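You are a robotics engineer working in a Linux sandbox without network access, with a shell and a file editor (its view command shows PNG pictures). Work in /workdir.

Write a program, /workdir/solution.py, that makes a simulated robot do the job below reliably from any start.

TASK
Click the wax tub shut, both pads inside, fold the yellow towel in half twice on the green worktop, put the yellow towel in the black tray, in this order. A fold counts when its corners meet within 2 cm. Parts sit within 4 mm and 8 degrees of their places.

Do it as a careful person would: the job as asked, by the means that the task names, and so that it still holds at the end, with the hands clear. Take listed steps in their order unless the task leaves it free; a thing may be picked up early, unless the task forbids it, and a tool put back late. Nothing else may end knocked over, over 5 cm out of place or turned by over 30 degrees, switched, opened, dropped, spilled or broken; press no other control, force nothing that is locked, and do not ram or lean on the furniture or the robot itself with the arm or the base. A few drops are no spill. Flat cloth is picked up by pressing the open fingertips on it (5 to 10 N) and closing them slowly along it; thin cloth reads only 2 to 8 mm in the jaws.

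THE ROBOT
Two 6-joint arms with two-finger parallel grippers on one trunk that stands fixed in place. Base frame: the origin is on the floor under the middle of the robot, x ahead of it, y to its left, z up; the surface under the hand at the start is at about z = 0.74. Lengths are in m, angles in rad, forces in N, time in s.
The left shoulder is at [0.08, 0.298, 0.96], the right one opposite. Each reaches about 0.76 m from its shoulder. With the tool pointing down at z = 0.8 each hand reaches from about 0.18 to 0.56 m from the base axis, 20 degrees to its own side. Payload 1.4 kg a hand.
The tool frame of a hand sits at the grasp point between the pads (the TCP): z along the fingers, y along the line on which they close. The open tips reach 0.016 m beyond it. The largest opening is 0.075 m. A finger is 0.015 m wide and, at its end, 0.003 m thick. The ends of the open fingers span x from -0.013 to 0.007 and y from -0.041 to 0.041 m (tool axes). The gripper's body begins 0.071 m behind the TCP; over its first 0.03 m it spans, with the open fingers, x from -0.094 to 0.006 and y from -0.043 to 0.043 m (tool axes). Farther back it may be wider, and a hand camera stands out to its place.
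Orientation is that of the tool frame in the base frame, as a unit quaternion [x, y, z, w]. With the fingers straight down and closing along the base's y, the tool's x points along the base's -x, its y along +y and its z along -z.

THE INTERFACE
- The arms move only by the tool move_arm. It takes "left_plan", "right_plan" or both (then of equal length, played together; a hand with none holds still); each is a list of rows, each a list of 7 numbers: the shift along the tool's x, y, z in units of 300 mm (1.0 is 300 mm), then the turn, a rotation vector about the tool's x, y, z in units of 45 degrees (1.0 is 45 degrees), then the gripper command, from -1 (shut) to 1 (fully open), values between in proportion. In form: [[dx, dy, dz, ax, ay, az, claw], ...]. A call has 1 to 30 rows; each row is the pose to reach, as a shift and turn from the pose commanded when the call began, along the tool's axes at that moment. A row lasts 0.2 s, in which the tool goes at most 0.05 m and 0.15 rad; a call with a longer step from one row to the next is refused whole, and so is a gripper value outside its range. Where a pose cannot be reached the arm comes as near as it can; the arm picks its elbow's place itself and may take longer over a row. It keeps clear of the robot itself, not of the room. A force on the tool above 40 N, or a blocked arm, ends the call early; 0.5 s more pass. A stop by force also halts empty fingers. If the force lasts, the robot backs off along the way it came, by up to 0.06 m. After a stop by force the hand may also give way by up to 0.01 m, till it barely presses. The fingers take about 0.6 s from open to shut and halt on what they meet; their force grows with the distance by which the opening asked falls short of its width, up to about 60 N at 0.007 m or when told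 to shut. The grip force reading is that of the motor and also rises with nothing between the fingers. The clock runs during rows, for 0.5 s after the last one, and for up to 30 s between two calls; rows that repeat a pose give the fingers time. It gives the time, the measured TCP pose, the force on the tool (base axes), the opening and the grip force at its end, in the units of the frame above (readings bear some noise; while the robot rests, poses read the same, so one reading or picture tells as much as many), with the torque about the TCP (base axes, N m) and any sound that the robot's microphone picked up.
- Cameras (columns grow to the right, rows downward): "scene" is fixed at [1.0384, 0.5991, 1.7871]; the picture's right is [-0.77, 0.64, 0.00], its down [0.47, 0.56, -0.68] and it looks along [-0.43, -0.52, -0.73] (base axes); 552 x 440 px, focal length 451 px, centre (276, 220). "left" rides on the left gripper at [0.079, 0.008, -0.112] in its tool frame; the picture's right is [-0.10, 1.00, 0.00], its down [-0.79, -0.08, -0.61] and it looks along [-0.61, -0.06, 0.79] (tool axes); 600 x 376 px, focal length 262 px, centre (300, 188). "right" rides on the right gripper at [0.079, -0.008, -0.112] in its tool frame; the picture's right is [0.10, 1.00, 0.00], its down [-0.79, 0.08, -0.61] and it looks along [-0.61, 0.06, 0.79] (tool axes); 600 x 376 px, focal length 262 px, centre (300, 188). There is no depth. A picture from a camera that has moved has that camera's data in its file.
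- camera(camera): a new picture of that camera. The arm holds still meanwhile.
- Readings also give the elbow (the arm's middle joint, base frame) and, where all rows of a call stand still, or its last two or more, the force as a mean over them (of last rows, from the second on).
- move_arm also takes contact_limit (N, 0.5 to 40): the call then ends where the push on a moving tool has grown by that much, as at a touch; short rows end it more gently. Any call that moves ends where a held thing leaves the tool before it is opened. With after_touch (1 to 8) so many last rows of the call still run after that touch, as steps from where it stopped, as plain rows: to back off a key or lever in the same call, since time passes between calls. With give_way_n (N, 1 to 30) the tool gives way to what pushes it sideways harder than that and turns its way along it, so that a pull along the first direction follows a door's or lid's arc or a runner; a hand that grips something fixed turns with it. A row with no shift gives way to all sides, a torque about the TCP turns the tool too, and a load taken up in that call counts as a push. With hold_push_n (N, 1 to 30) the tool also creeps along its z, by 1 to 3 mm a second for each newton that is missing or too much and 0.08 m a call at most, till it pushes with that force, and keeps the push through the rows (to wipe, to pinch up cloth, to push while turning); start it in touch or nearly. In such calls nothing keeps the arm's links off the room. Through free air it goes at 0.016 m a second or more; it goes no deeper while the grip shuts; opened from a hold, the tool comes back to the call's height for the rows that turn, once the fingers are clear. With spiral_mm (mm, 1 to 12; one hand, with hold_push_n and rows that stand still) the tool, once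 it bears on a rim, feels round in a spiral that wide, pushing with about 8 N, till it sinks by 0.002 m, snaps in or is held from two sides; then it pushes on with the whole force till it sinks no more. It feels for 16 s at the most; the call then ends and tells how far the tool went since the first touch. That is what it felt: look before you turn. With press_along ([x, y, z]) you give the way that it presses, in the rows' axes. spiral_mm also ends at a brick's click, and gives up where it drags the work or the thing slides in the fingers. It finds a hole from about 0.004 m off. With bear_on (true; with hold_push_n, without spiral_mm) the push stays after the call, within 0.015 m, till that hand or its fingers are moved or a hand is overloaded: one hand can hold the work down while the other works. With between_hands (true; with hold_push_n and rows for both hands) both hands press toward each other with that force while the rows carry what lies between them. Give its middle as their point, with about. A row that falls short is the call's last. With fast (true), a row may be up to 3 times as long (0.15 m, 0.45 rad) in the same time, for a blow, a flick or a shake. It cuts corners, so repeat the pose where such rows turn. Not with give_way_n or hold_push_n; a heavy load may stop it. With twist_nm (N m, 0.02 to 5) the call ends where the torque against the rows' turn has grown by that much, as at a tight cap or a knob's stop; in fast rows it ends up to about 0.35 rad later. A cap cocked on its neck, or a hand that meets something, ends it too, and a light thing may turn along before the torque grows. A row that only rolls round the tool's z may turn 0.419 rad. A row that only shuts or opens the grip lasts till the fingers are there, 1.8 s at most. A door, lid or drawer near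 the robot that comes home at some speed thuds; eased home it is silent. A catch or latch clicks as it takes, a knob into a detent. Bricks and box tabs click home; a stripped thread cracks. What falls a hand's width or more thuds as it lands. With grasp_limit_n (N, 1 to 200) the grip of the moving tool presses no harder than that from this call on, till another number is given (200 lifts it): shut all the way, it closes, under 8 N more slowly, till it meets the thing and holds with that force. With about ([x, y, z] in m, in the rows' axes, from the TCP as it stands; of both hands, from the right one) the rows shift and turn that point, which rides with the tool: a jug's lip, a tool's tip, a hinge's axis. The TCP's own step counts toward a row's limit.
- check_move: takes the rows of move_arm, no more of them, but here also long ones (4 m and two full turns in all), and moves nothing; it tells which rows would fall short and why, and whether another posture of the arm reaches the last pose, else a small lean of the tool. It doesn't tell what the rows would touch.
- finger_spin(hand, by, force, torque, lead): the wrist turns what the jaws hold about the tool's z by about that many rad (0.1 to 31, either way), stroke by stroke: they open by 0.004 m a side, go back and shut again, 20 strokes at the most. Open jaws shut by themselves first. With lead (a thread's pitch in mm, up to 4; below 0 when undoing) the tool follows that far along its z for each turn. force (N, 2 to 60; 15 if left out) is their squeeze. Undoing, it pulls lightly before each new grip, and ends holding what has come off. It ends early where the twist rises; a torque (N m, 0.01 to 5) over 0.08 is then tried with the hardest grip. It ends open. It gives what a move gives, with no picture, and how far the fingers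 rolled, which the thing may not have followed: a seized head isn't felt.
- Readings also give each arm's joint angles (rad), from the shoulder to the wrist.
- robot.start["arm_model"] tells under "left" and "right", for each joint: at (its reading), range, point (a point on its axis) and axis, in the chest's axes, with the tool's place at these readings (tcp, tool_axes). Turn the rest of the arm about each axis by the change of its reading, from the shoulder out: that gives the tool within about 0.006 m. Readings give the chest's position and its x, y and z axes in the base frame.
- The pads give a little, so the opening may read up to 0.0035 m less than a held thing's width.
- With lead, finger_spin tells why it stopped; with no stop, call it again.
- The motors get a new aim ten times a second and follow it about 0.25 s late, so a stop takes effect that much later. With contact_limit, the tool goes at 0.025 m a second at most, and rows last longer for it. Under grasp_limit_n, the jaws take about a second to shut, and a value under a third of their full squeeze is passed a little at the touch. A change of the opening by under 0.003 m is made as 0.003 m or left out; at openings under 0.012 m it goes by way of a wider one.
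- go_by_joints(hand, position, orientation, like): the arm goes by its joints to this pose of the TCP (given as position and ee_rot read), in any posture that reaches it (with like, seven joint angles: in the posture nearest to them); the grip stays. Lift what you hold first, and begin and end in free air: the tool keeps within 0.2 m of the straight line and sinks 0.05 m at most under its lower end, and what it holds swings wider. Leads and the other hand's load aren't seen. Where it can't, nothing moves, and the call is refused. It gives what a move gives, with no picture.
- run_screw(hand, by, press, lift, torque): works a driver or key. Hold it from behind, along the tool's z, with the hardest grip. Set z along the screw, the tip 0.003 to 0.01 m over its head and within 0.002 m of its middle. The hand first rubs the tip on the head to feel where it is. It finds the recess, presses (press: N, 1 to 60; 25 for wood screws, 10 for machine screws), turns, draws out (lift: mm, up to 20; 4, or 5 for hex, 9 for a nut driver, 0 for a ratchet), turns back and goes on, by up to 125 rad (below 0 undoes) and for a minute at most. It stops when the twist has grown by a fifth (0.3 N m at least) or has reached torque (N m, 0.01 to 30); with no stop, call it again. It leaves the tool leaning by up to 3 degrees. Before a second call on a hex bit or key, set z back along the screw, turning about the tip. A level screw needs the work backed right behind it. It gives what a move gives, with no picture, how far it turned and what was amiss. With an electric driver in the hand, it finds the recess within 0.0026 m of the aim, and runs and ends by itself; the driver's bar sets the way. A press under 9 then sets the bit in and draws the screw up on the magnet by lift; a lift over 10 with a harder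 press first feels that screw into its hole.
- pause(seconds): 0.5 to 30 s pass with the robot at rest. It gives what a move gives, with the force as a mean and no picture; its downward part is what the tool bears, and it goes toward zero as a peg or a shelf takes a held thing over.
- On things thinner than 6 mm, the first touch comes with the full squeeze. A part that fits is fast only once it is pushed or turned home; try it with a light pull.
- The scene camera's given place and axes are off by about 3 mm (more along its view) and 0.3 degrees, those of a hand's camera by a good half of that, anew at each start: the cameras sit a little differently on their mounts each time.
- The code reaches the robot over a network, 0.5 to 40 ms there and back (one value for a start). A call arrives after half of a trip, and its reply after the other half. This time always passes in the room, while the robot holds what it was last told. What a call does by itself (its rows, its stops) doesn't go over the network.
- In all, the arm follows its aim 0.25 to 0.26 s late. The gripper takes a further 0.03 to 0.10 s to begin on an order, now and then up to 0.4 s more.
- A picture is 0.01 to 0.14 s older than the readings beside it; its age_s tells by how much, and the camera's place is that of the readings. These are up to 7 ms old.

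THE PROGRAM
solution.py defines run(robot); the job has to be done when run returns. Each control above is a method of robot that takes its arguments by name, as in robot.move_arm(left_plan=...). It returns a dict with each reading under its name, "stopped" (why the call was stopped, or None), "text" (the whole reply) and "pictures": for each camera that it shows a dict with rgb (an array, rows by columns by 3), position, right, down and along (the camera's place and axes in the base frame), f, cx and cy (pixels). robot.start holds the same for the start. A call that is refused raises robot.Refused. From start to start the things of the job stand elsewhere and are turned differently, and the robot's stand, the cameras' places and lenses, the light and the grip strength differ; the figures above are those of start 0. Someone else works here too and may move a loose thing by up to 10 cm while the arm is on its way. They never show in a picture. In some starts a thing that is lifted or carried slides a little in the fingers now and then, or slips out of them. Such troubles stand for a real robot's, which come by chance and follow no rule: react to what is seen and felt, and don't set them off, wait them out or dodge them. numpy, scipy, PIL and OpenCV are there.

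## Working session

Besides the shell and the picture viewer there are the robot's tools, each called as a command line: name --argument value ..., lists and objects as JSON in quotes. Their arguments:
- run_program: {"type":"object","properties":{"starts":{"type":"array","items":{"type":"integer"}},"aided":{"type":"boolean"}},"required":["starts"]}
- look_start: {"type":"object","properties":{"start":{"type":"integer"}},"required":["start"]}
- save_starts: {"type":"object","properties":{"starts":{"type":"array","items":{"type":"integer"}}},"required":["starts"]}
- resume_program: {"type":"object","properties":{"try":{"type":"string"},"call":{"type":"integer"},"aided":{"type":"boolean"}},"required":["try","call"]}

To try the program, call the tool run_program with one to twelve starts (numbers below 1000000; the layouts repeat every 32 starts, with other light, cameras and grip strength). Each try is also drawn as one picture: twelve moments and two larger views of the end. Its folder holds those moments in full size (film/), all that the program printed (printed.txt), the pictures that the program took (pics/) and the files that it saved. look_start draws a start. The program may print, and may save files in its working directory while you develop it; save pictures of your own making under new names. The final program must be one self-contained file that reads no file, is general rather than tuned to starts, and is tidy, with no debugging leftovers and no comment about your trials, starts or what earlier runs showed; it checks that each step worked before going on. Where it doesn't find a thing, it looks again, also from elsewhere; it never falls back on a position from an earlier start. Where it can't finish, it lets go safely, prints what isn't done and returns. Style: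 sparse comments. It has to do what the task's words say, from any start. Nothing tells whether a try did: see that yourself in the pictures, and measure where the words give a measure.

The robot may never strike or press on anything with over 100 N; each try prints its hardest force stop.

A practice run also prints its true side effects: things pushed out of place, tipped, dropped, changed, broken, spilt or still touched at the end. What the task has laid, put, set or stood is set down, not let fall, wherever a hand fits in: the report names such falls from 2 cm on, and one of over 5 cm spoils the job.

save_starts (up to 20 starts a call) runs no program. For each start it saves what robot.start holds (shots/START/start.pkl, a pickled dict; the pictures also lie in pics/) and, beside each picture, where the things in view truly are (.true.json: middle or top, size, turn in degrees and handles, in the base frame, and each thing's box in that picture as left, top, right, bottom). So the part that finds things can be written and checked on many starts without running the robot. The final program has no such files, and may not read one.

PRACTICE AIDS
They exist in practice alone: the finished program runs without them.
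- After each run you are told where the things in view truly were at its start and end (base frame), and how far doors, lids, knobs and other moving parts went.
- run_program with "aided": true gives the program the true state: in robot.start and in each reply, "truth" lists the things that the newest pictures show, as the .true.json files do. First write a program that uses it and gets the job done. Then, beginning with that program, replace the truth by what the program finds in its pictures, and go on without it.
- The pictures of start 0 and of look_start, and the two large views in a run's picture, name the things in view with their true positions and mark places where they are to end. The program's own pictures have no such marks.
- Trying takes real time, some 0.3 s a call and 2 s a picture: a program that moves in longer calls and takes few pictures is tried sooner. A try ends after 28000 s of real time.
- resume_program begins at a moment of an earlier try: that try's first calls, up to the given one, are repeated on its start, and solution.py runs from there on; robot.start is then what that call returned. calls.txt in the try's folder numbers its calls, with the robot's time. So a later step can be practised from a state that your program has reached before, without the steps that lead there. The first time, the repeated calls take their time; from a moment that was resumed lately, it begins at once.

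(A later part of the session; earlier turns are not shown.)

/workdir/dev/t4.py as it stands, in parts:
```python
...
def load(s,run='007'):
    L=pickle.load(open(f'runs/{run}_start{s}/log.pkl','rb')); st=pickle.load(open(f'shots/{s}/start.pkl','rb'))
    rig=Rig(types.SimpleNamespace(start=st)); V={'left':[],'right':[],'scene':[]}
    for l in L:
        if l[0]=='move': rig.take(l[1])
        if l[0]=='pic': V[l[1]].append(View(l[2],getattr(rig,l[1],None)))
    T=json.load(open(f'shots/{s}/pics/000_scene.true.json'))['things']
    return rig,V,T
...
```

```bash
cd /workdir && cat src/c_tub.py
```

```text
def hand_points(opening):
    """A rough shell of the fingers, the gripper's body and the camera, from the fingertips in tool axes."""
    points = [(x, side * (opening / 2 + y), -0.076 * t)
              for t in np.linspace(0, 1, 8) for side in (-1, 1)
              for x, y in ((0.008 - 0.016 * t, 0.0), (-0.012 - 0.06 * t, 0.0), (-0.03 * t, 0.004 + 0.036 * t))]
    points += [(x, y, -0.087) for x in (-0.096, -0.06, -0.03, 0.004) for y in (-0.06, -0.03, 0, 0.03, 0.06)]
    points += [(0.077 + x, y, -0.128 + z) for x in (-0.02, 0.02) for y in (-0.025, 0, 0.025) for z in (-0.02, 0.02)]
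    return np.array(points)


def clearance(p, R, opening, things):
    """The least distance between the hand and round things, given as (kind, foot)."""
    points = p + hand_points(opening) @ R.T
    least = 1.0
    for kind, foot in things:
        radius, _, top = SHAPES[kind][0]
        across = np.linalg.norm(points[:, :2] - foot[:2], axis=1) - radius - 0.002
        least = min(least, np.maximum(across, points[:, 2] - foot[2] - top - 0.004).min())
    return least


def hides(view, tub, foot):
    """Whether a place is seen within the tub's outline, as its label and contents are."""
    u, v = view.pixel(foot + UP * 0.008).round().astype(int)
    mask = silhouette(view, "tub", tub)
    return 0 <= v < mask.shape[0] and 0 <= u < mask.shape[1] and bool(mask[v, u])


class Tub:
    """The left hand puts the pads into the tub and presses the lid on."""

    TILTS = np.radians([0, 5, -5, 10, -10, 15, -15, 20, -20, 25, -25, 30, 35, 40, 45])

    def __init__(self, rig):
        self.rig, self.arm = rig, rig.left
        self.things = []
        self.tilt = 0.0
        self.level = TABLE
        self.carried = None

    def others(self, foot):
        return [(kind, other) for kind, other in self.things if norm(other[:2] - foot[:2]) > 0.02]

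    def known(self, kind):
        return [foot for name, foot in self.things if name == kind]

    def note(self, view, kinds=KINDS):
        """Updates the list of things by a view; what it should show but doesn't is struck off."""
        bare = view.mask("green") | view.mask("towel")
        for kind in kinds:
            feet = find_round(view, kind)
            if kind != "tub":
                feet = [foot for foot in feet if not any(hides(view, tub, foot) for tub in self.known("tub"))]
            for foot in self.known(kind):
                shape = silhouette(view, kind, foot) > 0
                gone = shape.sum() > 30 and bare[shape].mean() > 0.6
                if not gone and all(norm(foot - new) > 0.035 for new in feet):
                    feet.append(foot)
            self.things = [item for item in self.things if item[0] != kind]
            self.things += [(kind, foot) for foot in feet[:2 if kind == "pad" else 1]]

    def look(self, arm=None):
        view = self.rig.look(arm)
        self.note(view, [kind for kind in KINDS[::-1] if not (self.carried and self.carried[0] == kind)])
        return view

    def postures(self, p, tilts):
        """The orientations in which the hand gets to p and the air above it: upright, clear and unstretched ones first."""
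        options, arm, others = [], self.arm, self.others(p)
        for turn in np.radians([0, 20, -20, 40, -40, 60, -60, 80, -80, 100, -100]):
            for tilt in tilts:
                R = facing(arm.bearing(p) + turn, tilt)
                room = min(clearance(p, R, OPEN, others), 0.015)
                if room > -0.004 and (p - 0.13 * R[:, 2])[0] > 0.23:
                    options.append((0.002 * abs(turn) + 0.02 * abs(tilt) - room, False, tilt, R))
        while options:
            options.sort(key=lambda option: -option[0])
            cost, rated, tilt, R = options.pop()
            if not rated:
                bend = arm.bend(p, R)
                options += [(cost + 0.012 * max(0.95 - bend, 0), True, tilt, R)] if bend else []
            elif self.rig.allows(arm, [(at(p, max(CARRY, p[2] + 0.04)), R), (p, R)]):
                yield R, tilt

    def travel(self, p, R, **options):
        arm = self.arm
        high = max(CARRY, p[2])
        path = [(at(arm.p, high), arm.R)] if arm.p[2] < high - 0.015 else []
        return self.rig.move({arm: path + [(at(p, high), R)] + ([(p, R)] if p[2] < high else [])}, **options)

    def nearest(self, kind, p):
        """The nearest thing of a kind; if none is known, it is sought from several places."""
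        for place in (None, (0.3, 0.3), (0.42, 0.15), (0.38, 0.48), (0.26, 0.1), (0.26, 0.5), (0.47, 0.3)):
            if self.known(kind):
                return min(self.known(kind), key=lambda foot: norm(foot[:2] - p[:2]))
            if place:
                self.travel(at(place, 0.95), facing(self.arm.bearing(place), 0.3 * (place[0] > 0.35)), hold=2)
                self.look(self.arm)
            self.look()
        raise Trouble(f"the {kind} can't be found")

    def hover(self, kind, foot, tilts):
        """Goes above a thing, following it if it is moved. Returns its foot, the hand's orientation and the view."""
        rig, arm = self.rig, self.arm
        for _ in range(8):
            R, self.tilt = next(self.postures(foot + UP * RIM * (kind == "tub"), tilts), (None, self.tilt))
            if R is None:
                raise Again(f"the {kind} is out of reach")
            p = at(foot, CARRY)
            if self.carried:
                # The camera has to see past what is carried.
                beyond = p + np.cross(R[:, 1], UP) * np.clip(0.03 - 0.09 * self.tilt, 0, 0.04)
                p = next((q for q in (beyond, (p + beyond) / 2) if rig.allows(arm, [(q, R)])), p)
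            self.travel(p, R, opening=arm.opening if self.carried else OPEN, hold=2)
            view = self.look(arm)
            if self.carried:
                self.held(view)
            now, share = fit_round(view, kind, foot, height=1e-4 if self.carried else 0.004, reach=14)
            if share > 0.25 and norm(now[:2] - foot[:2]) < 0.012:
                return now, R, view
            self.look()
            foot = at(self.nearest(kind, foot), foot[2])
        raise Again(f"the {kind} isn't where it was seen")

    def held(self, view):
        """Where the carried thing's foot lies; it may have slid in the jaws."""
        arm = self.arm
        kind, offset, frame = self.carried
        if abs(arm.width - 2 * SHAPES[kind][0][0]) < 0.005:
            for reach in (4, 14):
                foot, share = fit_round(view, kind, arm.p + arm.R @ offset, arm.R @ frame, 0.004, reach, close=True)
                debug('held', kind, mm(foot), round(share, 2), mm(arm.R.T @ (foot - arm.p)), true_foot(self.rig, kind, foot))
                if share > 0.62:
                    self.carried = (kind, arm.R.T @ (foot - arm.p), frame)
                    return foot
        raise Again(f"the {kind} has slipped")

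    def pick(self, kind, foot, tilts):
        """Feels for the worktop round a thing, rises a little and takes it."""
        rig, arm = self.rig, self.arm
        foot, R, _ = self.hover(kind, foot, tilts)
        # A tilted finger's lowest corner lies beside its middle.
        lowest = UP * 0.005 * abs(np.sin(self.tilt))
        for height, step, slack in ((0.036, 0.03, 0.009), (0.026, 0.004, 0.003)):
            if clearance(foot, R, OPEN, self.others(foot)) < -0.006:
                raise Again("something is in the way")
            rig.move({arm: [(foot + UP * height + lowest, R)]}, step=step)
            now, share = fit_round(self.look(arm), kind, foot, height=0.004, reach=12)
            debug('pick', kind, mm(foot), mm(now), round(share, 2), true_foot(rig, kind, now), 'tilt', self.tilt)
            if share < 0.3 or norm(now[:2] - foot[:2]) > slack:
                raise Again(f"the {kind} has moved")
            foot = now
        rig.move({arm: [(foot - UP * 0.004 + lowest, R)]}, step=0.008)
        floor = arm.p[2] - lowest[2]
        show(rig, 'floor %.1f' % mm(floor - foot[2]))
        if floor > foot[2] + 0.012:
            raise Again("a finger has landed on something")
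        floor = min(floor, foot[2] + 0.007)
        grasp = at(foot, floor + GRIP_HEIGHT[kind]) + lowest * (kind == "lid")
        rig.move({arm: [(grasp, R)]}, step=0.004)
        rig.settle({arm: grasp}, across=0.002, height=0.0018)
        show(rig, 'settled %s' % mm(arm.p - grasp))
        self.carried = (kind, arm.R.T @ (at(foot, foot[2]) - arm.p), arm.R.T)
        rig.grip([arm], 0.0, grasp_limit_n=SQUEEZE[kind])
        self.things = self.others(foot)
        rig.move({arm: [(arm.p + UP * 0.025, R)]}, step=0.012)
        self.held(rig.look(arm))

    def let_go(self, opening=OPEN):
        self.rig.grip([self.arm], opening, rows=1)
        self.carried = None
        self.rig.move({self.arm: [(at(self.arm.p, max(CARRY, self.arm.p[2] + 0.03)), self.arm.R)]}, step=0.015)

    def set_down(self):
        """Puts what the hand still holds on a bare place that it can reach at any tilt."""
        rig, arm = self.rig, self.arm
        if not self.carried or arm.width < 0.01:
            return self.let_go()
        scene = self.look()
        green = scene.mask("green")
        ring = np.array([way(a) * r for a in np.arange(12) * np.pi / 6 for r in (0.015, 0.045)])
        places = [np.array([x, y, TABLE]) for x in np.arange(0.3, 0.53, 0.025) for y in np.arange(0.1, 0.56, 0.025)]
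        for place in sorted(places, key=lambda p: norm(p[:2] - (0.38, 0.33))):
            u, v = np.clip(scene.pixel(place + ring).round().astype(int), 0, np.array(green.shape[::-1]) - 1).T
            if green[v, u].all() and all(norm(place - foot) > 0.085 for _, foot in self.things):
                R = next(self.postures(place, [self.tilt]), (None,))[0]
                if R is not None:
                    self.travel(place + UP * 0.03, R)
                    rig.move({arm: [(place, R)]}, step=0.006)
                    self.things.append((self.carried[0], place))
                    return self.let_go()
        raise Trouble("there is no bare place to set a thing down")

    def fetch(self, kind):
        """Takes a thing at a tilt that also suits the tub; if there is none, it is moved to a better place first."""
        mouth = self.nearest("tub", self.arm.p) + UP * RIM
        foot = self.nearest(kind, mouth)
        tried = set()
        for _, tilt in self.postures(foot, self.TILTS[np.abs(self.TILTS - self.tilt) < np.radians(16)]):
            if tilt not in tried and any(self.postures(mouth, [tilt])):
                return self.pick(kind, foot, [tilt])
            tried.add(tilt)
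        self.pick(kind, foot, self.TILTS)
        raise Again(f"the {kind} needs another grip")

    def inspect(self):
        """Looks into the tub with the empty hand, and presses a cocked pad down. Returns the number of pads in it."""
        rig, arm = self.rig, self.arm
        for _ in range(3):
            tub, R, view = self.hover("tub", self.nearest("tub", arm.p), self.TILTS)
            tub, share = fit_round(view, "mouth", tub, height=0.004, reach=5)
            top, fit = filling(view, tub)
            debug('inspect', mm(tub), round(share, 2), true_foot(rig, 'tub', tub), mm(top), round(fit, 2), [t['foot_top_z'] + [t['tilt']] for t in truth(rig, 'wax pad')])
            self.level = tub[2]
            if share > 0.7 and fit > 0.85 and top < 0.068:
                return int(top > 0.03) + int(top > 0.053)
            rig.move({arm: [(tub + UP * (RIM + 0.025), R)]}, opening=0.0, hold=3)
            rig.move({arm: [(tub + UP * (RIM - 0.008), R)]}, step=0.006)
            self.let_go(0.0)
        raise Trouble("a pad is stuck in the tub's mouth")

    def enter(self, depth):
        """Lowers the carried thing onto the tub, to a depth below the rim. Returns how deep it has got."""
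        rig, arm = self.rig, self.arm
        for _ in range(5):
            tub, R, view = self.hover("tub", at(self.nearest("tub", arm.p), self.level), [self.tilt])
            mouth, share = fit_round(view, "mouth", tub, height=0.002, reach=6)
            mouth = mouth if share > 0.4 else tub
            tub = fit_round(view, "tub", mouth, reach=4)[0]
            debug('align', mm(tub), mm(mouth), round(share, 2), true_foot(rig, 'tub', tub), 'tilt', self.tilt)
            mouth = mouth + UP * (RIM + 0.001)
            above = mouth + UP * 0.016 - R @ self.carried[1]
            rig.move({arm: [(above + UP * 0.008, R), (above, R)]}, step=0.012)
            view = rig.look(arm)
            self.held(view)
            now, share = fit_round(view, "tub", tub, reach=6)
            debug('align2', mm(now), round(share, 2), true_foot(rig, 'tub', tub), 'bare', bare_share(view, tub, self))
            if share > 0.2 and norm(now - tub) < 0.004:
                mouth += now - tub
                break
            if bare_share(view, tub, self) < 0.03:
                break
            self.look(arm)
        else:
            raise Again("the tub keeps moving")
        rig.settle({arm: mouth + UP * 0.006 - arm.R @ self.carried[1]}, across=0.003, height=0.0025)
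        for _ in range(2):
            # The shoulder alone does the lowering, on an arc that is aimed at the mouth.
            arc = arm.fk(arm.q)[2][:3, 1]
            gap = (arm.p + arm.R @ self.carried[1] - mouth)[2]
            rig.settle({arm: mouth + arc * gap / arc[2] - arm.R @ self.carried[1]}, across=0.0006, height=0.01, tries=4)
        debug('align3', mm(self.held(rig.look(arm)) - mouth), true_foot(rig, 'tub', tub))
        rig.creep({arm: arm.motor + np.eye(6)[1] * ((gap + 0.003) / -arc[2] + arm.lag(arm.q))})
        debug('align4', mm(self.held(rig.look(arm)) - mouth), true_foot(rig, 'tub', tub))
        rig.settle({arm: mouth - UP * depth - arm.R @ self.carried[1]}, across=0.002, height=0.002, tries=3)
        show(rig, 'entered'); debug(true_foot(rig, 'tub', tub))
        return (mouth - self.held(rig.look(arm)))[2]

    def insert_pad(self):
        for _ in range(3):
            if self.enter(0.006) > 0.0015:
                return self.let_go(0.056)
        raise Again("the pad doesn't go in")

    def cap(self):
        """Seats the lid and presses harder and harder till it snaps."""
        rig, arm = self.rig, self.arm
        for _ in range(3):
            if self.enter(0.01) > 0.005:
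                rig.heard = ""
                for force in (8, 14, 20, 26, 32):
                    rig.play({arm: [(rig.bearing_on(arm, -force * UP), 0.0)] * 2})
                    show(rig, 'press %d' % force)
                    if "snap" in rig.heard or "click" in rig.heard:
                        rig.play({arm: [(arm.motor, 0.0)] * 2})
                        return self.let_go()
        raise Again("the lid doesn't snap on")

    def is_shut(self):
        view = self.rig.look(self.arm)
        tub = at(self.known("tub")[0], self.level)
        lid, share = fit_round(view, "lid", tub + UP * 0.052, height=0.004, reach=12, close=True)
        debug('shut', mm(lid - tub), share, true_foot(self.rig, 'lid', tub), true_foot(self.rig, 'tub', tub))
        return share > 0.6 and abs(lid[2] - tub[2] - 0.052) < 0.006

    def close(self):
        why = ""
        for _ in range(14):
            try:
                if self.inspect() < 2:
                    self.fetch("pad")
                    self.insert_pad()
                else:
                    self.fetch("lid")
                    self.cap()
                    if not self.is_shut():
                        raise Trouble("the lid doesn't sit on the tub")
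                    return
            except Again as again:
                why = str(again)
                debug('AGAIN', why)
                self.set_down()
                self.look()
        raise Trouble(why)


def bare_share(view, tub, self):
    return float((view.mask("green") | view.mask("towel"))[silhouette(view, "tub", tub) > 0].mean())
```

```bash
cd /workdir && cat dev/c0.py dev/e4.py dev/lib.py dev/sheet.py dev/rep.py dev/t6.py
```

```text
def survey(rig):
    scene = rig.look(); C = towel_corners(scene); b = scene.towel_border(); mid = C.mean(0)
    views = {a: [] for a in rig.arms}
    for k, (dx, z, tilt) in enumerate(((-0.12, 0.98, -0.15), (-0.16, 0.93, 0.0))):
        goals = {}
        for a, side in ((rig.left, 1), (rig.right, -1)):
            p = at(mid + [dx, side * 0.17, 0], z); R = facing(-side * 0.35, tilt)
            while not a.reaches(p, R): p = p + 0.02 * unit(at(a.base - p, 0))
            goals[a] = [(p, R)]
        rig.move(goals, step=0.04, hold=2, opening=0.0)
        for a in rig.arms: views[a].append(rig.look(a))
    for a in rig.arms:
        ok = calibrate(a, views[a], b[0], b[2]); print(a.name, ok, np.degrees(rotvec(a.skew)), mm(a.shift))
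    return C

def tool_at(tip, R): return (tip - R @ TIP, R)

def press(rig, arms, force, opening=None, rows=3):
    return rig.play({a: [(rig.bearing_on(a, -force * UP), a.opening if opening is None else opening)] * rows for a in arms})

def shots(rig, tag, scene=True):
    show(rig, tag)
    for a in rig.arms: rig.look(a)
    if scene: rig.look()
    return tw(rig)
PAR = {'left': dict(w=0.04, outer=-0.006, side=0.015, f=7), 'right': dict(w=0.04, outer=0.006, side=0.015, f=7)}
def run(robot):
    rig = Rig(robot); L, Rr = rig.arms
    C = survey(rig)
    left = unit(at(C[0] + C[3] - C[1] - C[2], 0)); ahead = np.cross(left, UP); yaw = heading(ahead)
    S = {L: 1, Rr: -1}; cor = {L: C[0] - L.shift, Rr: C[1] - Rr.shift}
    R = {a: facing(yaw - S[a] * np.pi / 2) for a in S}
    def spot(a):
        P = PAR[a.name]; return cor[a] + ahead * (P['outer'] + P['w'] / 2) - left * S[a] * P['side']
    for z in (0.06, 0.02):
        rig.move({a: [tool_at(at(spot(a), TABLE + z), R[a])] for a in S}, opening=0.04); show(rig, 'move')
        rig.settle({a: a.goal for a in S}); show(rig, 'settled')
        for a in S:
            f = find_corner(rig.look(a).towel_border(), cor[a], [-ahead, left * S[a]]); print(a.name, mm(cor[a]), f)
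            if f: cor[a] = f[0]
    rig.move({a: [tool_at(at(spot(a), TABLE + 0.01), R[a])] for a in S}, step=0.01); show(rig, 'move')
    rig.settle({a: a.goal for a in S}); show(rig, 'settled')
    rig.move({a: [tool_at(at(spot(a), TABLE - 0.002), R[a])] for a in S}, step=0.005); show(rig, 'down')
    press(rig, S, 7); shots(rig, 'pressed', False)
    for w in (0.03, 0.02, 0.01, 0.0):
        rig.play({a: [(rig.bearing_on(a, -7 * UP), x) for x in np.linspace(a.opening, w, 4)[1:]] for a in S}); shots(rig, 'closing', False)
    rig.grip(S, 0.0); show(rig, 'shut')
    start = {a: a.tip for a in S}
    def both(dx, z, dy=0.0, tilt=0.0, step=0.02):
        rig.move({a: [tool_at(at(start[a] + ahead * dx + left * S[a] * dy, TABLE + z), facing(yaw - S[a] * np.pi / 2, tilt, yaw))] for a in S}, step=step)
    both(0, 0.05); shots(rig, 'lift')
    back = max(0, C[2:, 0].mean() - 0.51)
    both(-back + 0.09, 0.13, 0.005); T = shots(rig, 'drag')
    far = (T[2:].mean(0) - start[L] / 2 - start[Rr] / 2) @ ahead
    both(far - 0.19, 0.165, 0.005); shots(rig, 'over')
    both(far - 0.09, 0.14, 0.005)
    both(far - 0.03, 0.08, 0.005); shots(rig, 'over')
    both(far - 0.015, 0.025, 0.005); shots(rig, 'down')
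    rig.grip(S, 0.03, rows=4); shots(rig, 'open')
    both(far + 0.0, 0.08, 0.01); shots(rig, 'up')
    save()
import pickle,sys,json,time,types,glob
exec(open('/workdir/src/a_core.py').read()); exec(open('/workdir/src/b_vision.py').read())
np.set_printoptions(precision=1,suppress=True,linewidth=220)
KN={'wax tub':'tub','wax pad':'pad','tub lid':'lid'}
def mm(v): return np.round(np.asarray(v)*1000,1)
def views(run,name=None):
    run=glob.glob(f'/workdir/runs/{run}*')[0]
    L=pickle.load(open(run+'/log.pkl','rb')); V=[]
    for l in L:
        if l[0]=='pic' and name in (None,l[1]):
            v=View(l[2]); v.p,v.R,v.hand,v.truth,v.clock,v.name=l[3]['p'],l[3]['R'],l[3]['hand'],l[4],l[5],l[1]; V.append(v)
    return V
def feet(v,kind): return [np.r_[t['centre'][:2],t['foot_top_z'][0]] for t in v.truth if KN.get(t['name'])==kind]
def overlay(v,centre,half,scale,sets):
    c=np.array(centre).astype(int); im=cv2.getRectSubPix(v.rgb.astype(np.uint8),(2*half+1,2*half+1),(float(c[0]),float(c[1])))
    im=cv2.resize(im,None,fx=scale,fy=scale,interpolation=cv2.INTER_CUBIC)
    for pts,col in sets:
        for u in pts: cv2.circle(im,tuple((((u-c+half)+.5)*scale-.5).round().astype(int).tolist()),1,col,-1)
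    return im
def sheet(ims,cols,name='/workdir/dev/v.png'):
    ims=ims+[ims[0]*0]*(-len(ims)%cols)
    cv2.imwrite(name,np.vstack([np.hstack(ims[i:i+cols]) for i in range(0,len(ims),cols)])[...,::-1])
def rings(v,kind,foot,frame=np.eye(3)):
    ring=np.array([way(a) for a in np.linspace(0,2*np.pi,60)])
    return v.pixel(foot+np.vstack([ring*r+UP*z for r,lo,hi in SHAPES[kind] for z in (lo,hi)])@frame.T)
import sys,glob
from PIL import Image, ImageDraw
run,cam,cols,scale=sys.argv[1],sys.argv[2],int(sys.argv[3]),float(sys.argv[4])
fs=sorted(glob.glob(f'/workdir/runs/{run}/pics/*_{cam}.png'),key=lambda f:int(f.split('/')[-1].split('_')[0]))
sel=sys.argv[5] if len(sys.argv)>5 else ':'
fs=eval(f'fs[{sel}]') if ':' in sel else [fs[i] for i in eval('['+sel+']')]
box=eval(sys.argv[6]) if len(sys.argv)>6 else None
ims=[Image.open(f) for f in fs]
if box: ims=[i.crop(box) for i in ims]
w,h=int(ims[0].width*scale),int(ims[0].height*scale)
im=Image.new('RGB',(w*cols,h*((len(ims)+cols-1)//cols)))
for k,(i,f) in enumerate(zip(ims,fs)):
    i=i.resize((w,h),Image.BICUBIC); ImageDraw.Draw(i).text((3,3),f.split('/')[-1],fill=(255,0,255)); im.paste(i,((k%cols)*w,(k//cols)*h))
im.save('/workdir/dev/v.png'); print(len(fs),im.size)
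import sys,glob,re
import numpy as np
for d in sorted(glob.glob('/workdir/runs/%s_*'%sys.argv[1])):
    L=open(d+('/debug.txt' if glob.glob(d+'/debug.txt') else '/printed.txt')).read().split('\n'); print('==',d.split('/')[-1], L[-2][:90] if len(L)>1 else '')
    num=lambda s:np.array([float(x) for x in s.split()])
    for i,l in enumerate(L):
        if re.search(r'AGAIN|STOP|Trouble|Error',l): print('  ',l[:110] if 'settled' not in l else l[:40])
        m=re.search(r'(align[4]) \[(.*?)\] TRUE \[(.*?)\]',l)
        if m:
            h=re.search(r'held (\w+) .*\] (\S+) \[.*TRUE \[(.*?)\] tilt (\d+)',L[i-1])
            if h: print('  ',l[:6],m[1],h[1],'est',num(m[2]),'true',num(h[3])-num(m[3])-[0,0,64],'tilt',h[4],'share',h[2])
        if 0 and ' align ' in l: print('  ',l[:6],'align',re.search(r'\] (\S+) TRUE',l)[1] if 'TRUE' in l else '',l[-24:].split('tilt')[-1][:6])
import pickle,sys,json,time
exec(open('src/a_core.py').read()); exec(open('src/b_vision.py').read())
np.set_printoptions(precision=2,suppress=True,linewidth=220)
KN={'wax tub':'tub','wax pad':'pad','tub lid':'lid'}
for s in range(32):
    st=pickle.load(open(f'shots/{s}/start.pkl','rb'))
    T=json.load(open(f'shots/{s}/pics/000_scene.true.json'))['things']
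    objs=[(KN[t['name']],np.r_[t['centre'][:2],0.74]) for t in T if t['name'] in KN]
    C=np.array([t for t in T if 'towel' in t['name']][0]['own_corners']); tray=[t for t in T if 'tray' in t['name']][0]['top']
    arm=Arm('left',st); line='%2d'%s; tub=objs[0][1]
    for k,f in objs:
        z=.07 if k=='tub' else 0
        t=next((t for t in range(0,60,2) if arm.reaches(f+UP*z,facing(arm.bearing(f),np.radians(t))) and arm.reaches(f+UP*(z+.03),facing(arm.bearing(f),np.radians(t)))),99)
        line+=' %s %s t%2d d%3d'%(k,f[:2],t,norm(f-tub)*100)
    print(line,'towel',C.mean(0)[:2],'ymax %.2f'%C[:,1].max(),'tray',tray[:2])
```

```bash
cd /workdir && cat runs/006_start2/printed.txt | cut -c1-260 | head -80; python3 dev/t6.py 2>&1 | head -3; python3 - <<'E'
import json
for s in range(32):
    T=json.load(open(f'shots/{s}/pics/000_scene.true.json'))['things']
    tw=[t for t in T if 'towel' in t['name']][0]
    tray=[t for t in T if 'tray' in t['name']][0]
    tub=[t for t in T if t['name']=='wax tub']
    print(s,[[round(x,3) for x in c[:2]] for c in tw['own_corners']],'tray',tray['top'][:2],'tub',tub and tub[0]['centre'][:2])
print(json.dumps(T,indent=0)[:3000])
E
```

```text
left True [ 0.2486  1.3671 -1.7565] [ 11.6  13.3 -24.6]
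right True [-2.8999 -2.3442 -0.9779] [ 10.5  -5.2 -19.2]
   6.9 move | l tip [334.3  74.8 797.3] err [-2.7  3.4 -2.7] F [0.4 0.4 1.3] w 39.9 g 0 | r tip [ 374.4 -218.5  795.6] err [-4.9 -1.7 -4.4] F [ 1.8 -0.8  1.9] w 39.9 g 0
  12.4 settled | l tip [337.4  72.6 799.8] err [ 0.3  1.3 -0.2] F [ 0.8  0.2 -0.6] w 39.9 g 0 | r tip [ 380.6 -217.   801. ] err [ 1.  -0.2  1. ] F [ 2.1 -0.1  0.5] w 39.9 g 0
left [321.7  84.8 767.6] (array([0.3193, 0.0824, 0.743 ]), [array([-0.9975, -0.0703,  0.    ]), array([-0.0083,  1.    ,  0.    ])])
right [ 355.2 -234.3  762.2] (array([ 0.3513, -0.2388,  0.743 ]), [array([-0.9938, -0.1112,  0.    ]), array([ 0.1515, -0.9885,  0.    ])])
  13.7 move | l tip [329.1  75.4 755.8] err [-5.4  6.4 -4.2] F [1.  0.4 1.1] w 39.9 g 0 | r tip [ 369.6 -222.9  757.2] err [-5.7 -1.5 -2.8] F [0.  1.1 1.8] w 39.9 g 0
  19.2 settled | l tip [335.   68.4 760.1] err [ 0.2 -0.4  0.1] F [0.5 0.  0. ] w 39.9 g 0 | r tip [ 374.7 -220.7  759.8] err [-0.9  0.6 -0.2] F [0.  0.3 0. ] w 39.9 g 0
left [319.3  82.4 743. ] (array([0.3177, 0.0834, 0.743 ]), [array([-0.9977, -0.0676,  0.    ]), array([-0.0085,  1.    ,  0.    ])])
right [ 351.3 -238.8  743. ] (array([ 0.3531, -0.2403,  0.743 ]), [array([-0.9941, -0.1082,  0.    ]), array([ 0.1486, -0.9889,  0.    ])])
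  20.4 move | l tip [330.5  72.5 746.6] err [-2.4  2.5 -3.4] F [ 0.1 -0.1  0.9] w 39.9 g 0 | r tip [ 371.6 -224.1  746. ] err [-5.6 -1.1 -4. ] F [-0.5  0.9  1.8] w 39.9 g 0
  25.9 settled | l tip [333.3  70.9 749.7] err [ 0.2  1.  -0.3] F [0.5 0.3 0.9] w 39.9 g 0 | r tip [ 379.5 -221.5  751.2] err [1.9 1.3 1.2] F [-3.1 -1.1  1.1] w 39.9 g 0
  27.2 down | l tip [331.6  70.4 742.1] err [-1.4  0.5  4.1] F [-0.1  0.6  5.3] w 39.9 g 0 | r tip [ 376.9 -222.8  744.1] err [-0.6 -0.   6.1] F [-1.8  1.7  8.8] w 39.9 g 0
  28.4 pressed | l tip [330.2  70.1 741.3] err [-2.8  0.2  3.3] F [ 0.1 -0.3  8.6] w 39.9 g 1 | r tip [ 376.2 -221.6  743.8] err [-1.3  1.1  5.8] F [-0.   0.6 10.4] w 39.9 g 0
   TOWEL  [[321, 102, 745], [357, -240, 741], [712, -206, 745], [673, 147, 744]] 0.757 0.98
  29.9 closing | l tip [332.8  71.1 740.9] err [-0.4  1.1  2.9] F [ 0.3 -0.1  9.3] w 29.4 g 1 | r tip [ 372.8 -221.7  743.3] err [-4.5  1.   5.3] F [ 0.   0.4 11.3] w 29.2 g 0
   TOWEL  [[325, 102, 745], [358, -240, 741], [705, -210, 745], [673, 147, 743]] 0.756 0.98
STOP stopped in row 3 (right hand): the held thing left the tool; the commanded pose is now the measured one
  36.4 closing | l tip [337.5  72.4 742.4] err [0. 0. 0.] F [ 0.7 -0.1 10. ] w 18.7 g 0 | r tip [ 373.6 -222.3  744.7] err [0. 0. 0.] F [ 0.1  0.6 13.4] w 19.7 g 2
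   TOWEL  [[332, 103, 744], [364, -240, 742], [700, -211, 745], [671, 146, 743]] 0.756 0.97
STOP stopped in row 3 (right hand): the held thing left the tool; the commanded pose is now the measured one
  38.3 closing | l tip [339.5  73.  742.5] err [0. 0. 0.] F [0.7 0.1 9.9] w 9.0 g 2 | r tip [ 375.  -222.7  744.8] err [0. 0. 0.] F [ 1.   1.6 13.2] w 9.0 g 2
   TOWEL  [[339, 104, 744], [364, -238, 743], [694, -213, 745], [668, 145, 743]] 0.756 0.96
  44.5 closing | l tip [338.4  72.5 740.5] err [-1.1 -0.4 -2. ] F [ 1.4 -1.4 10.6] w 7.3 g 6 | r tip [ 374.4 -222.3  743.6] err [-0.6  0.3 -1.2] F [ 0.5  0.7 11.1] w 4.0 g 50
   TOWEL  [[341, 105, 744], [362, -235, 743], [692, -214, 745], [666, 144, 743]] 0.756 0.95
  45.9 shut | l tip [339.7  72.9 742.6] err [0.1 0.  0.1] F [-0.5  0.   5. ] w 7.1 g 5 | r tip [ 375.8 -222.5  745. ] err [0.7 0.2 0.2] F [-0.4  0.6  5.3] w 4.0 g 50
  47.2 lift | l tip [342.   71.1 790.4] err [ 2.2 -1.6  0.4] F [ 0.3  0.4 -2.1] w 4.2 g 49 | r tip [ 376.9 -222.3  791. ] err [0.9 0.1 1. ] F [ 0.9  0.2 -1.4] w 4.0 g 50
   TOWEL  [[342, 101, 790], [370, -233, 775], [688, -217, 745], [662, 141, 744]] 0.803 0.94
  49.5 drag | l tip [235.3  67.  867.5] err [-1.8 -0.6 -2.5] F [ 2.  -2.  -0.8] w 4.2 g 48 | r tip [ 273.1 -237.6  871.4] err [-1.3 -0.1  1.4] F [2.7 1.4 0.8] w 4.0 g 49
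   TOWEL  [[240, 100, 867], [266, -247, 856], [538, -240, 745], [520, 117, 744]] 0.881 0.8
  51.3 over | l tip [323.   76.5 902.6] err [ 2.   0.4 -2.4] F [-2.9  2.3 -1.1] w 4.2 g 49 | r tip [ 357.9 -230.1  902.2] err [-0.1 -0.7 -2.8] F [-3.2  0.6 -1.4] w 4.0 g 50
   TOWEL  [[323, 105, 904], [350, -239, 887], [538, -240, 745], [520, 117, 744]] 0.916 0.58
  55.0 over | l tip [482.1  91.7 816.3] err [ 1.8 -0.2 -3.7] F [-5.6  2.9 -1.1] w 4.2 g 49 | r tip [ 515.3 -213.2  815.6] err [-2.   0.3 -4.4] F [-5.4 -1.2 -1. ] w 4.0 g 50
   TOWEL  [[479, 116, 818], [507, -223, 801], [538, -240, 745], [520, 117, 744]] 0.83 0.46
  56.4 down | l tip [496.3  91.7 760.1] err [ 1.1 -1.7 -4.9] F [-5.5  2.8  0.2] w 4.2 g 48 | r tip [ 530.7 -210.7  761.7] err [-1.5  1.3 -3.3] F [-5.2 -1.   0.7] w 4.0 g 50
   TOWEL  [[493, 117, 762], [518, -221, 754], [538, -240, 743], [520, 117, 744]] 0.774 0.46
  58.6 open | l tip [496.2  90.1 760.3] err [ 1.  -3.2 -4.7] F [-2.2  1.   0.5] w 30.2 g 0 | r tip [ 530.5 -210.2  762. ] err [-1.7  1.8 -3. ] F [-0.3  0.1  0. ] w 30.0 g 0
   TOWEL  [[483, 117, 767], [519, -225, 756], [538, -240, 745], [520, 117, 744]] 0.774 0.47
  60.2 up | l tip [510.3  99.9 817.4] err [ 0.7  0.1 -2.6] F [-5.9  2.7  0. ] w 30.2 g 0 | r tip [ 546.9 -216.6  816.5] err [-0.7 -1.1 -3.5] F [-6.6 -0.8 -1.4] w 30.0 g 0
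   TOWEL  [[542, 124, 746], [518, -217, 761], [538, -240, 745], [520, 117, 743]] 0.773 0.52
Traceback (most recent call last):
  File "/workdir/dev/t6.py", line 13, in <module>
    t=next((t for t in range(0,60,2) if arm.reaches(f+UP*z,facing(arm.bearing(f),np.radians(t))) and arm.reaches(f+UP*(z+.03),facing(arm.bearing(f),np.radians(t)))),99)
0 [[0.304, 0.104], [0.338, -0.238], [0.693, -0.206], [0.656, 0.147]] tray [0.46, -0.4] tub [0.521, 0.421]
1 [[0.344, 0.162], [0.402, -0.176], [0.754, -0.119], [0.692, 0.231]] tray [0.51, -0.35] tub [0.474, 0.49]
2 [[0.322, 0.102], [0.357, -0.24], [0.712, -0.206], [0.673, 0.147]] tray [0.46, -0.4] tub [0.426, 0.425]
3 [[0.281, -0.003], [0.348, -0.34], [0.699, -0.273], [0.627, 0.075]] tray [0.46, -0.5] tub [0.405, 0.176]
4 [[0.281, 0.003], [0.318, -0.339], [0.673, -0.303], [0.632, 0.05]] tray [0.46, -0.5] tub [0.419, 0.174]
5 [[0.25, 0.155], [0.299, -0.185], [0.652, -0.137], [0.599, 0.214]] tray [0.36, -0.35] tub [0.343, 0.304]
6 [[0.381, 0.1], [0.426, -0.24], [0.781, -0.196], [0.731, 0.156]] tray [0.51, -0.4] tub [0.393, 0.368]
7 [[0.272, 0.014], [0.32, -0.326], [0.674, -0.278], [0.621, 0.073]] tray [0.46, -0.5] tub [0.348, 0.074]
8 [[0.32, 0.005], [0.352, -0.336], [0.708, -0.306], [0.672, 0.048]] tray [0.46, -0.5] tub [0.557, 0.339]
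9 [[0.3, 0.155], [0.351, -0.185], [0.704, -0.135], [0.649, 0.216]] tray [0.36, -0.35] tub [0.337, 0.311]
10 [[0.315, 0.097], [0.327, -0.246], [0.684, -0.236], [0.669, 0.119]] tray [0.36, -0.45] tub [0.26, 0.135]
11 [[0.306, 0.124], [0.345, -0.217], [0.7, -0.179], [0.656, 0.174]] tray [0.41, -0.4] tub [0.314, 0.168]
12 [[0.289, 0.209], [0.315, -0.134], [0.671, -0.109], [0.641, 0.245]] tray [0.41, -0.3] tub [0.291, 0.423]
13 [[0.38, 0.248], [0.368, -0.095], [0.725, -0.111], [0.734, 0.245]] tray [0.46, -0.3] tub [0.321, 0.298]
14 [[0.256, 0.057], [0.31, -0.281], [0.663, -0.228], [0.604, 0.123]] tray [0.41, -0.45] tub [0.494, 0.206]
15 [[0.287, -0.008], [0.347, -0.346], [0.699, -0.286], [0.634, 0.064]] tray [0.36, -0.5] tub [0.274, 0.189]
16 [[0.258, 0.206], [0.278, -0.137], [0.635, -0.119], [0.611, 0.236]] tray [0.41, -0.35] tub [0.318, 0.327]
17 [[0.351, 0.201], [0.371, -0.142], [0.728, -0.124], [0.704, 0.231]] tray [0.46, -0.35] tub [0.53, 0.262]
18 [[0.271, 0.052], [0.305, -0.29], [0.661, -0.257], [0.622, 0.097]] tray [0.41, -0.45] tub [0.49, 0.23]
19 [[0.394, 0.059], [0.442, -0.28], [0.796, -0.234], [0.744, 0.118]] tray [0.51, -0.45] tub [0.488, 0.405]
20 [[0.264, 0.123], [0.298, -0.219], [0.653, -0.187], [0.616, 0.166]] tray [0.41, -0.4] tub [0.353, 0.288]
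21 [[0.256, 0.098], [0.305, -0.241], [0.659, -0.193], [0.605, 0.159]] tray [0.41, -0.4] tub [0.29, 0.226]
22 [[0.233, 0.148], [0.276, -0.192], [0.631, -0.151], [0.584, 0.202]] tray [0.36, -0.35] tub [0.308, 0.513]
23 [[0.313, 0.134], [0.381, -0.202], [0.731, -0.135], [0.659, 0.213]] tray [0.41, -0.35] tub [0.305, 0.269]
24 [[0.25, 0.113], [0.293, -0.227], [0.647, -0.186], [0.601, 0.167]] tray [0.41, -0.4] tub [0.499, 0.211]
25 [[0.319, 0.12], [0.36, -0.22], [0.715, -0.181], [0.67, 0.172]] tray [0.41, -0.4] tub [0.28, 0.436]
26 [[0.254, 0.202], [0.298, -0.138], [0.652, -0.095], [0.604, 0.258]] tray [0.41, -0.3] tub [0.566, 0.531]
27 [[0.297, -0.015], [0.376, -0.349], [0.724, -0.269], [0.639, 0.076]] tray [0.41, -0.5] tub [0.435, 0.223]
28 [[0.223, 0.053], [0.301, -0.281], [0.649, -0.204], [0.566, 0.142]] tray [0.41, -0.45] tub [0.417, 0.42]
29 [[0.27, 0.229], [0.311, -0.111], [0.666, -0.072], [0.621, 0.281]] tray [0.36, -0.3] tub [0.272, 0.275]
30 [[0.264, 0.147], [0.31, -0.193], [0.664, -0.148], [0.614, 0.204]] tray [0.41, -0.35] tub [0.39, 0.443]
31 [[0.361, 0.144], [0.402, -0.197], [0.757, -0.157], [0.711, 0.196]] tray [0.51, -0.4] tub [0.368, 0.225]
[
{
"name": "wax tub",
"centre": [
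0.368,
0.225,
0.772
],
"size": [
0.059,
0.058,
0.064
],
"yaw": -10.0,
"tilt": 0,
"foot_top_z": [
0.74,
0.804
],
"box": [
295,
264,
315,
289
]
},
{
"name": "wax pad",
"centre": [
0.62,
0.329,
0.748
],
"size": [
0.046,
0.046,
0.016
],
"yaw": -20.0,
"tilt": 0,
"foot_top_z": [
0.74,
0.756
],
"box": [
211,
311,
228,
328
]
},
{
"name": "wax pad",
"centre": [
0.517,
0.229,
0.748
],
"size": [
0.046,
0.046,
0.016
],
"yaw": 91.0,
"tilt": 0,
"foot_top_z": [
0.74,
0.756
],
"box": [
246,
276,
262,
292
]
},
{
"name": "tub lid",
"centre": [
0.566,
0.424,
0.747
],
"size": [
0.06,
0.06,
0.015
],
"yaw": 30.0,
"tilt": 0,
"foot_top_z": [
0.74,
0.755
],
"box": [
228,
341,
251,
364
]
},
{
"name": "yellow towel",
"centre": [
0.558,
-0.002,
0.744
],
"corners": [
[
0.757,
-0.157,
0.745
],
[
0.711,
0.196,
0.744
],
[
0.361,
0.144,
0.744
],
[
0.402,
-0.197,
0.743
]
],
"top_z": 0.757,
"own_corners": [
[
0.361,
0.144,
0.744
],
[
0.402,
-0.197,
0.743
],
[
0.757,
-0.157,
0.745
],
[
0.711,
0.196,
0.744
]
],
"lies_open": 0.98,
"box": [
178,
166,
303,
278
]
},
{
"name": "green worktop",
"top": [
0.652,
-0.05,
0.74
],
"size": [
1.18,
0.67
],
"yaw": -90.0
},
{
"name": "black tray",
"top": [
0.51,
-0.4,
0.744
],
"size": [
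0.248,
0.248
],
"yaw": -90.0
}
]
```

View /workdir/runs/006_start2/film.png

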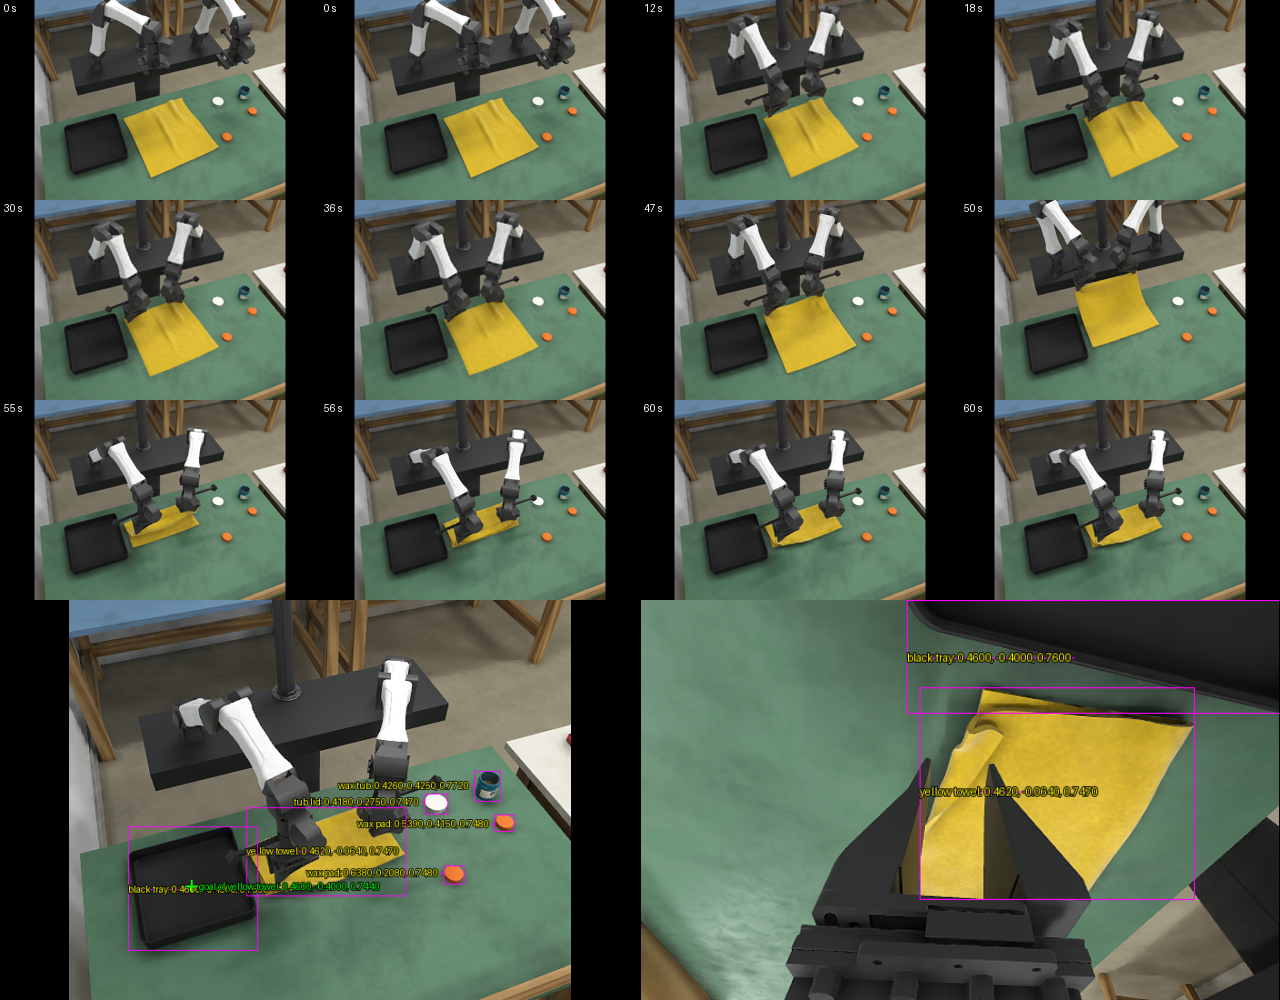

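```bash
cd /workdir && head -30 runs/014_start26/calls.txt | cut -c1-200; wc -l runs/014_start26/calls.txt; ls runs/006_start2/pics | head -50 | tr '\n' ' '; python3 dev/sheet.py 006_start2 left 3 0.7 '4:' '(100,0,500,376)'
```

```text
1 3.0 s move_arm
2 3.0 s camera
3 3.0 s camera
4 5.6 s move_arm
5 5.6 s camera
6 5.6 s camera
7 9.2 s move_arm
8 9.2 s camera
9 9.3 s camera
10 13.6 s move_arm
11 17.8 s move_arm
12 17.8 s camera
13 20.6 s move_arm
14 20.6 s camera
15 22.0 s move_arm
16 22.0 s camera
17 23.4 s move_arm
18 23.4 s camera
19 25.1 s move_arm
20 26.4 s move_arm
21 29.1 s move_arm
22 30.6 s move_arm
23 30.6 s camera
24 33.2 s move_arm
25 33.2 s camera
26 34.5 s move_arm
27 34.5 s camera
28 35.8 s move_arm
29 36.9 s move_arm
30 38.0 s move_arm
185 runs/014_start26/calls.txt
000_left.json 000_left.png 000_right.json 000_right.png 000_scene.json 000_scene.png 001_scene.json 001_scene.png 003_left.json 003_left.png 004_right.json 004_right.png 006_left.json 006_left.png 007_right.json 007_right.png 017_left.json 017_left.png 018_right.json 018_right.png 027_left.json 027_left.png 028_right.json 028_right.png 039_left.json 039_left.png 040_right.json 040_right.png 043_left.json 043_left.png 044_right.json 044_right.png 047_left.json 047_left.png 048_right.json 048_right.png 050_left.json 050_left.png 051_right.json 051_right.png 054_left.json 054_left.png 055_right.json 055_right.png 058_left.json 058_left.png 059_right.json 059_right.png 060_scene.json 060_scene.png 13 (840, 1315)
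```

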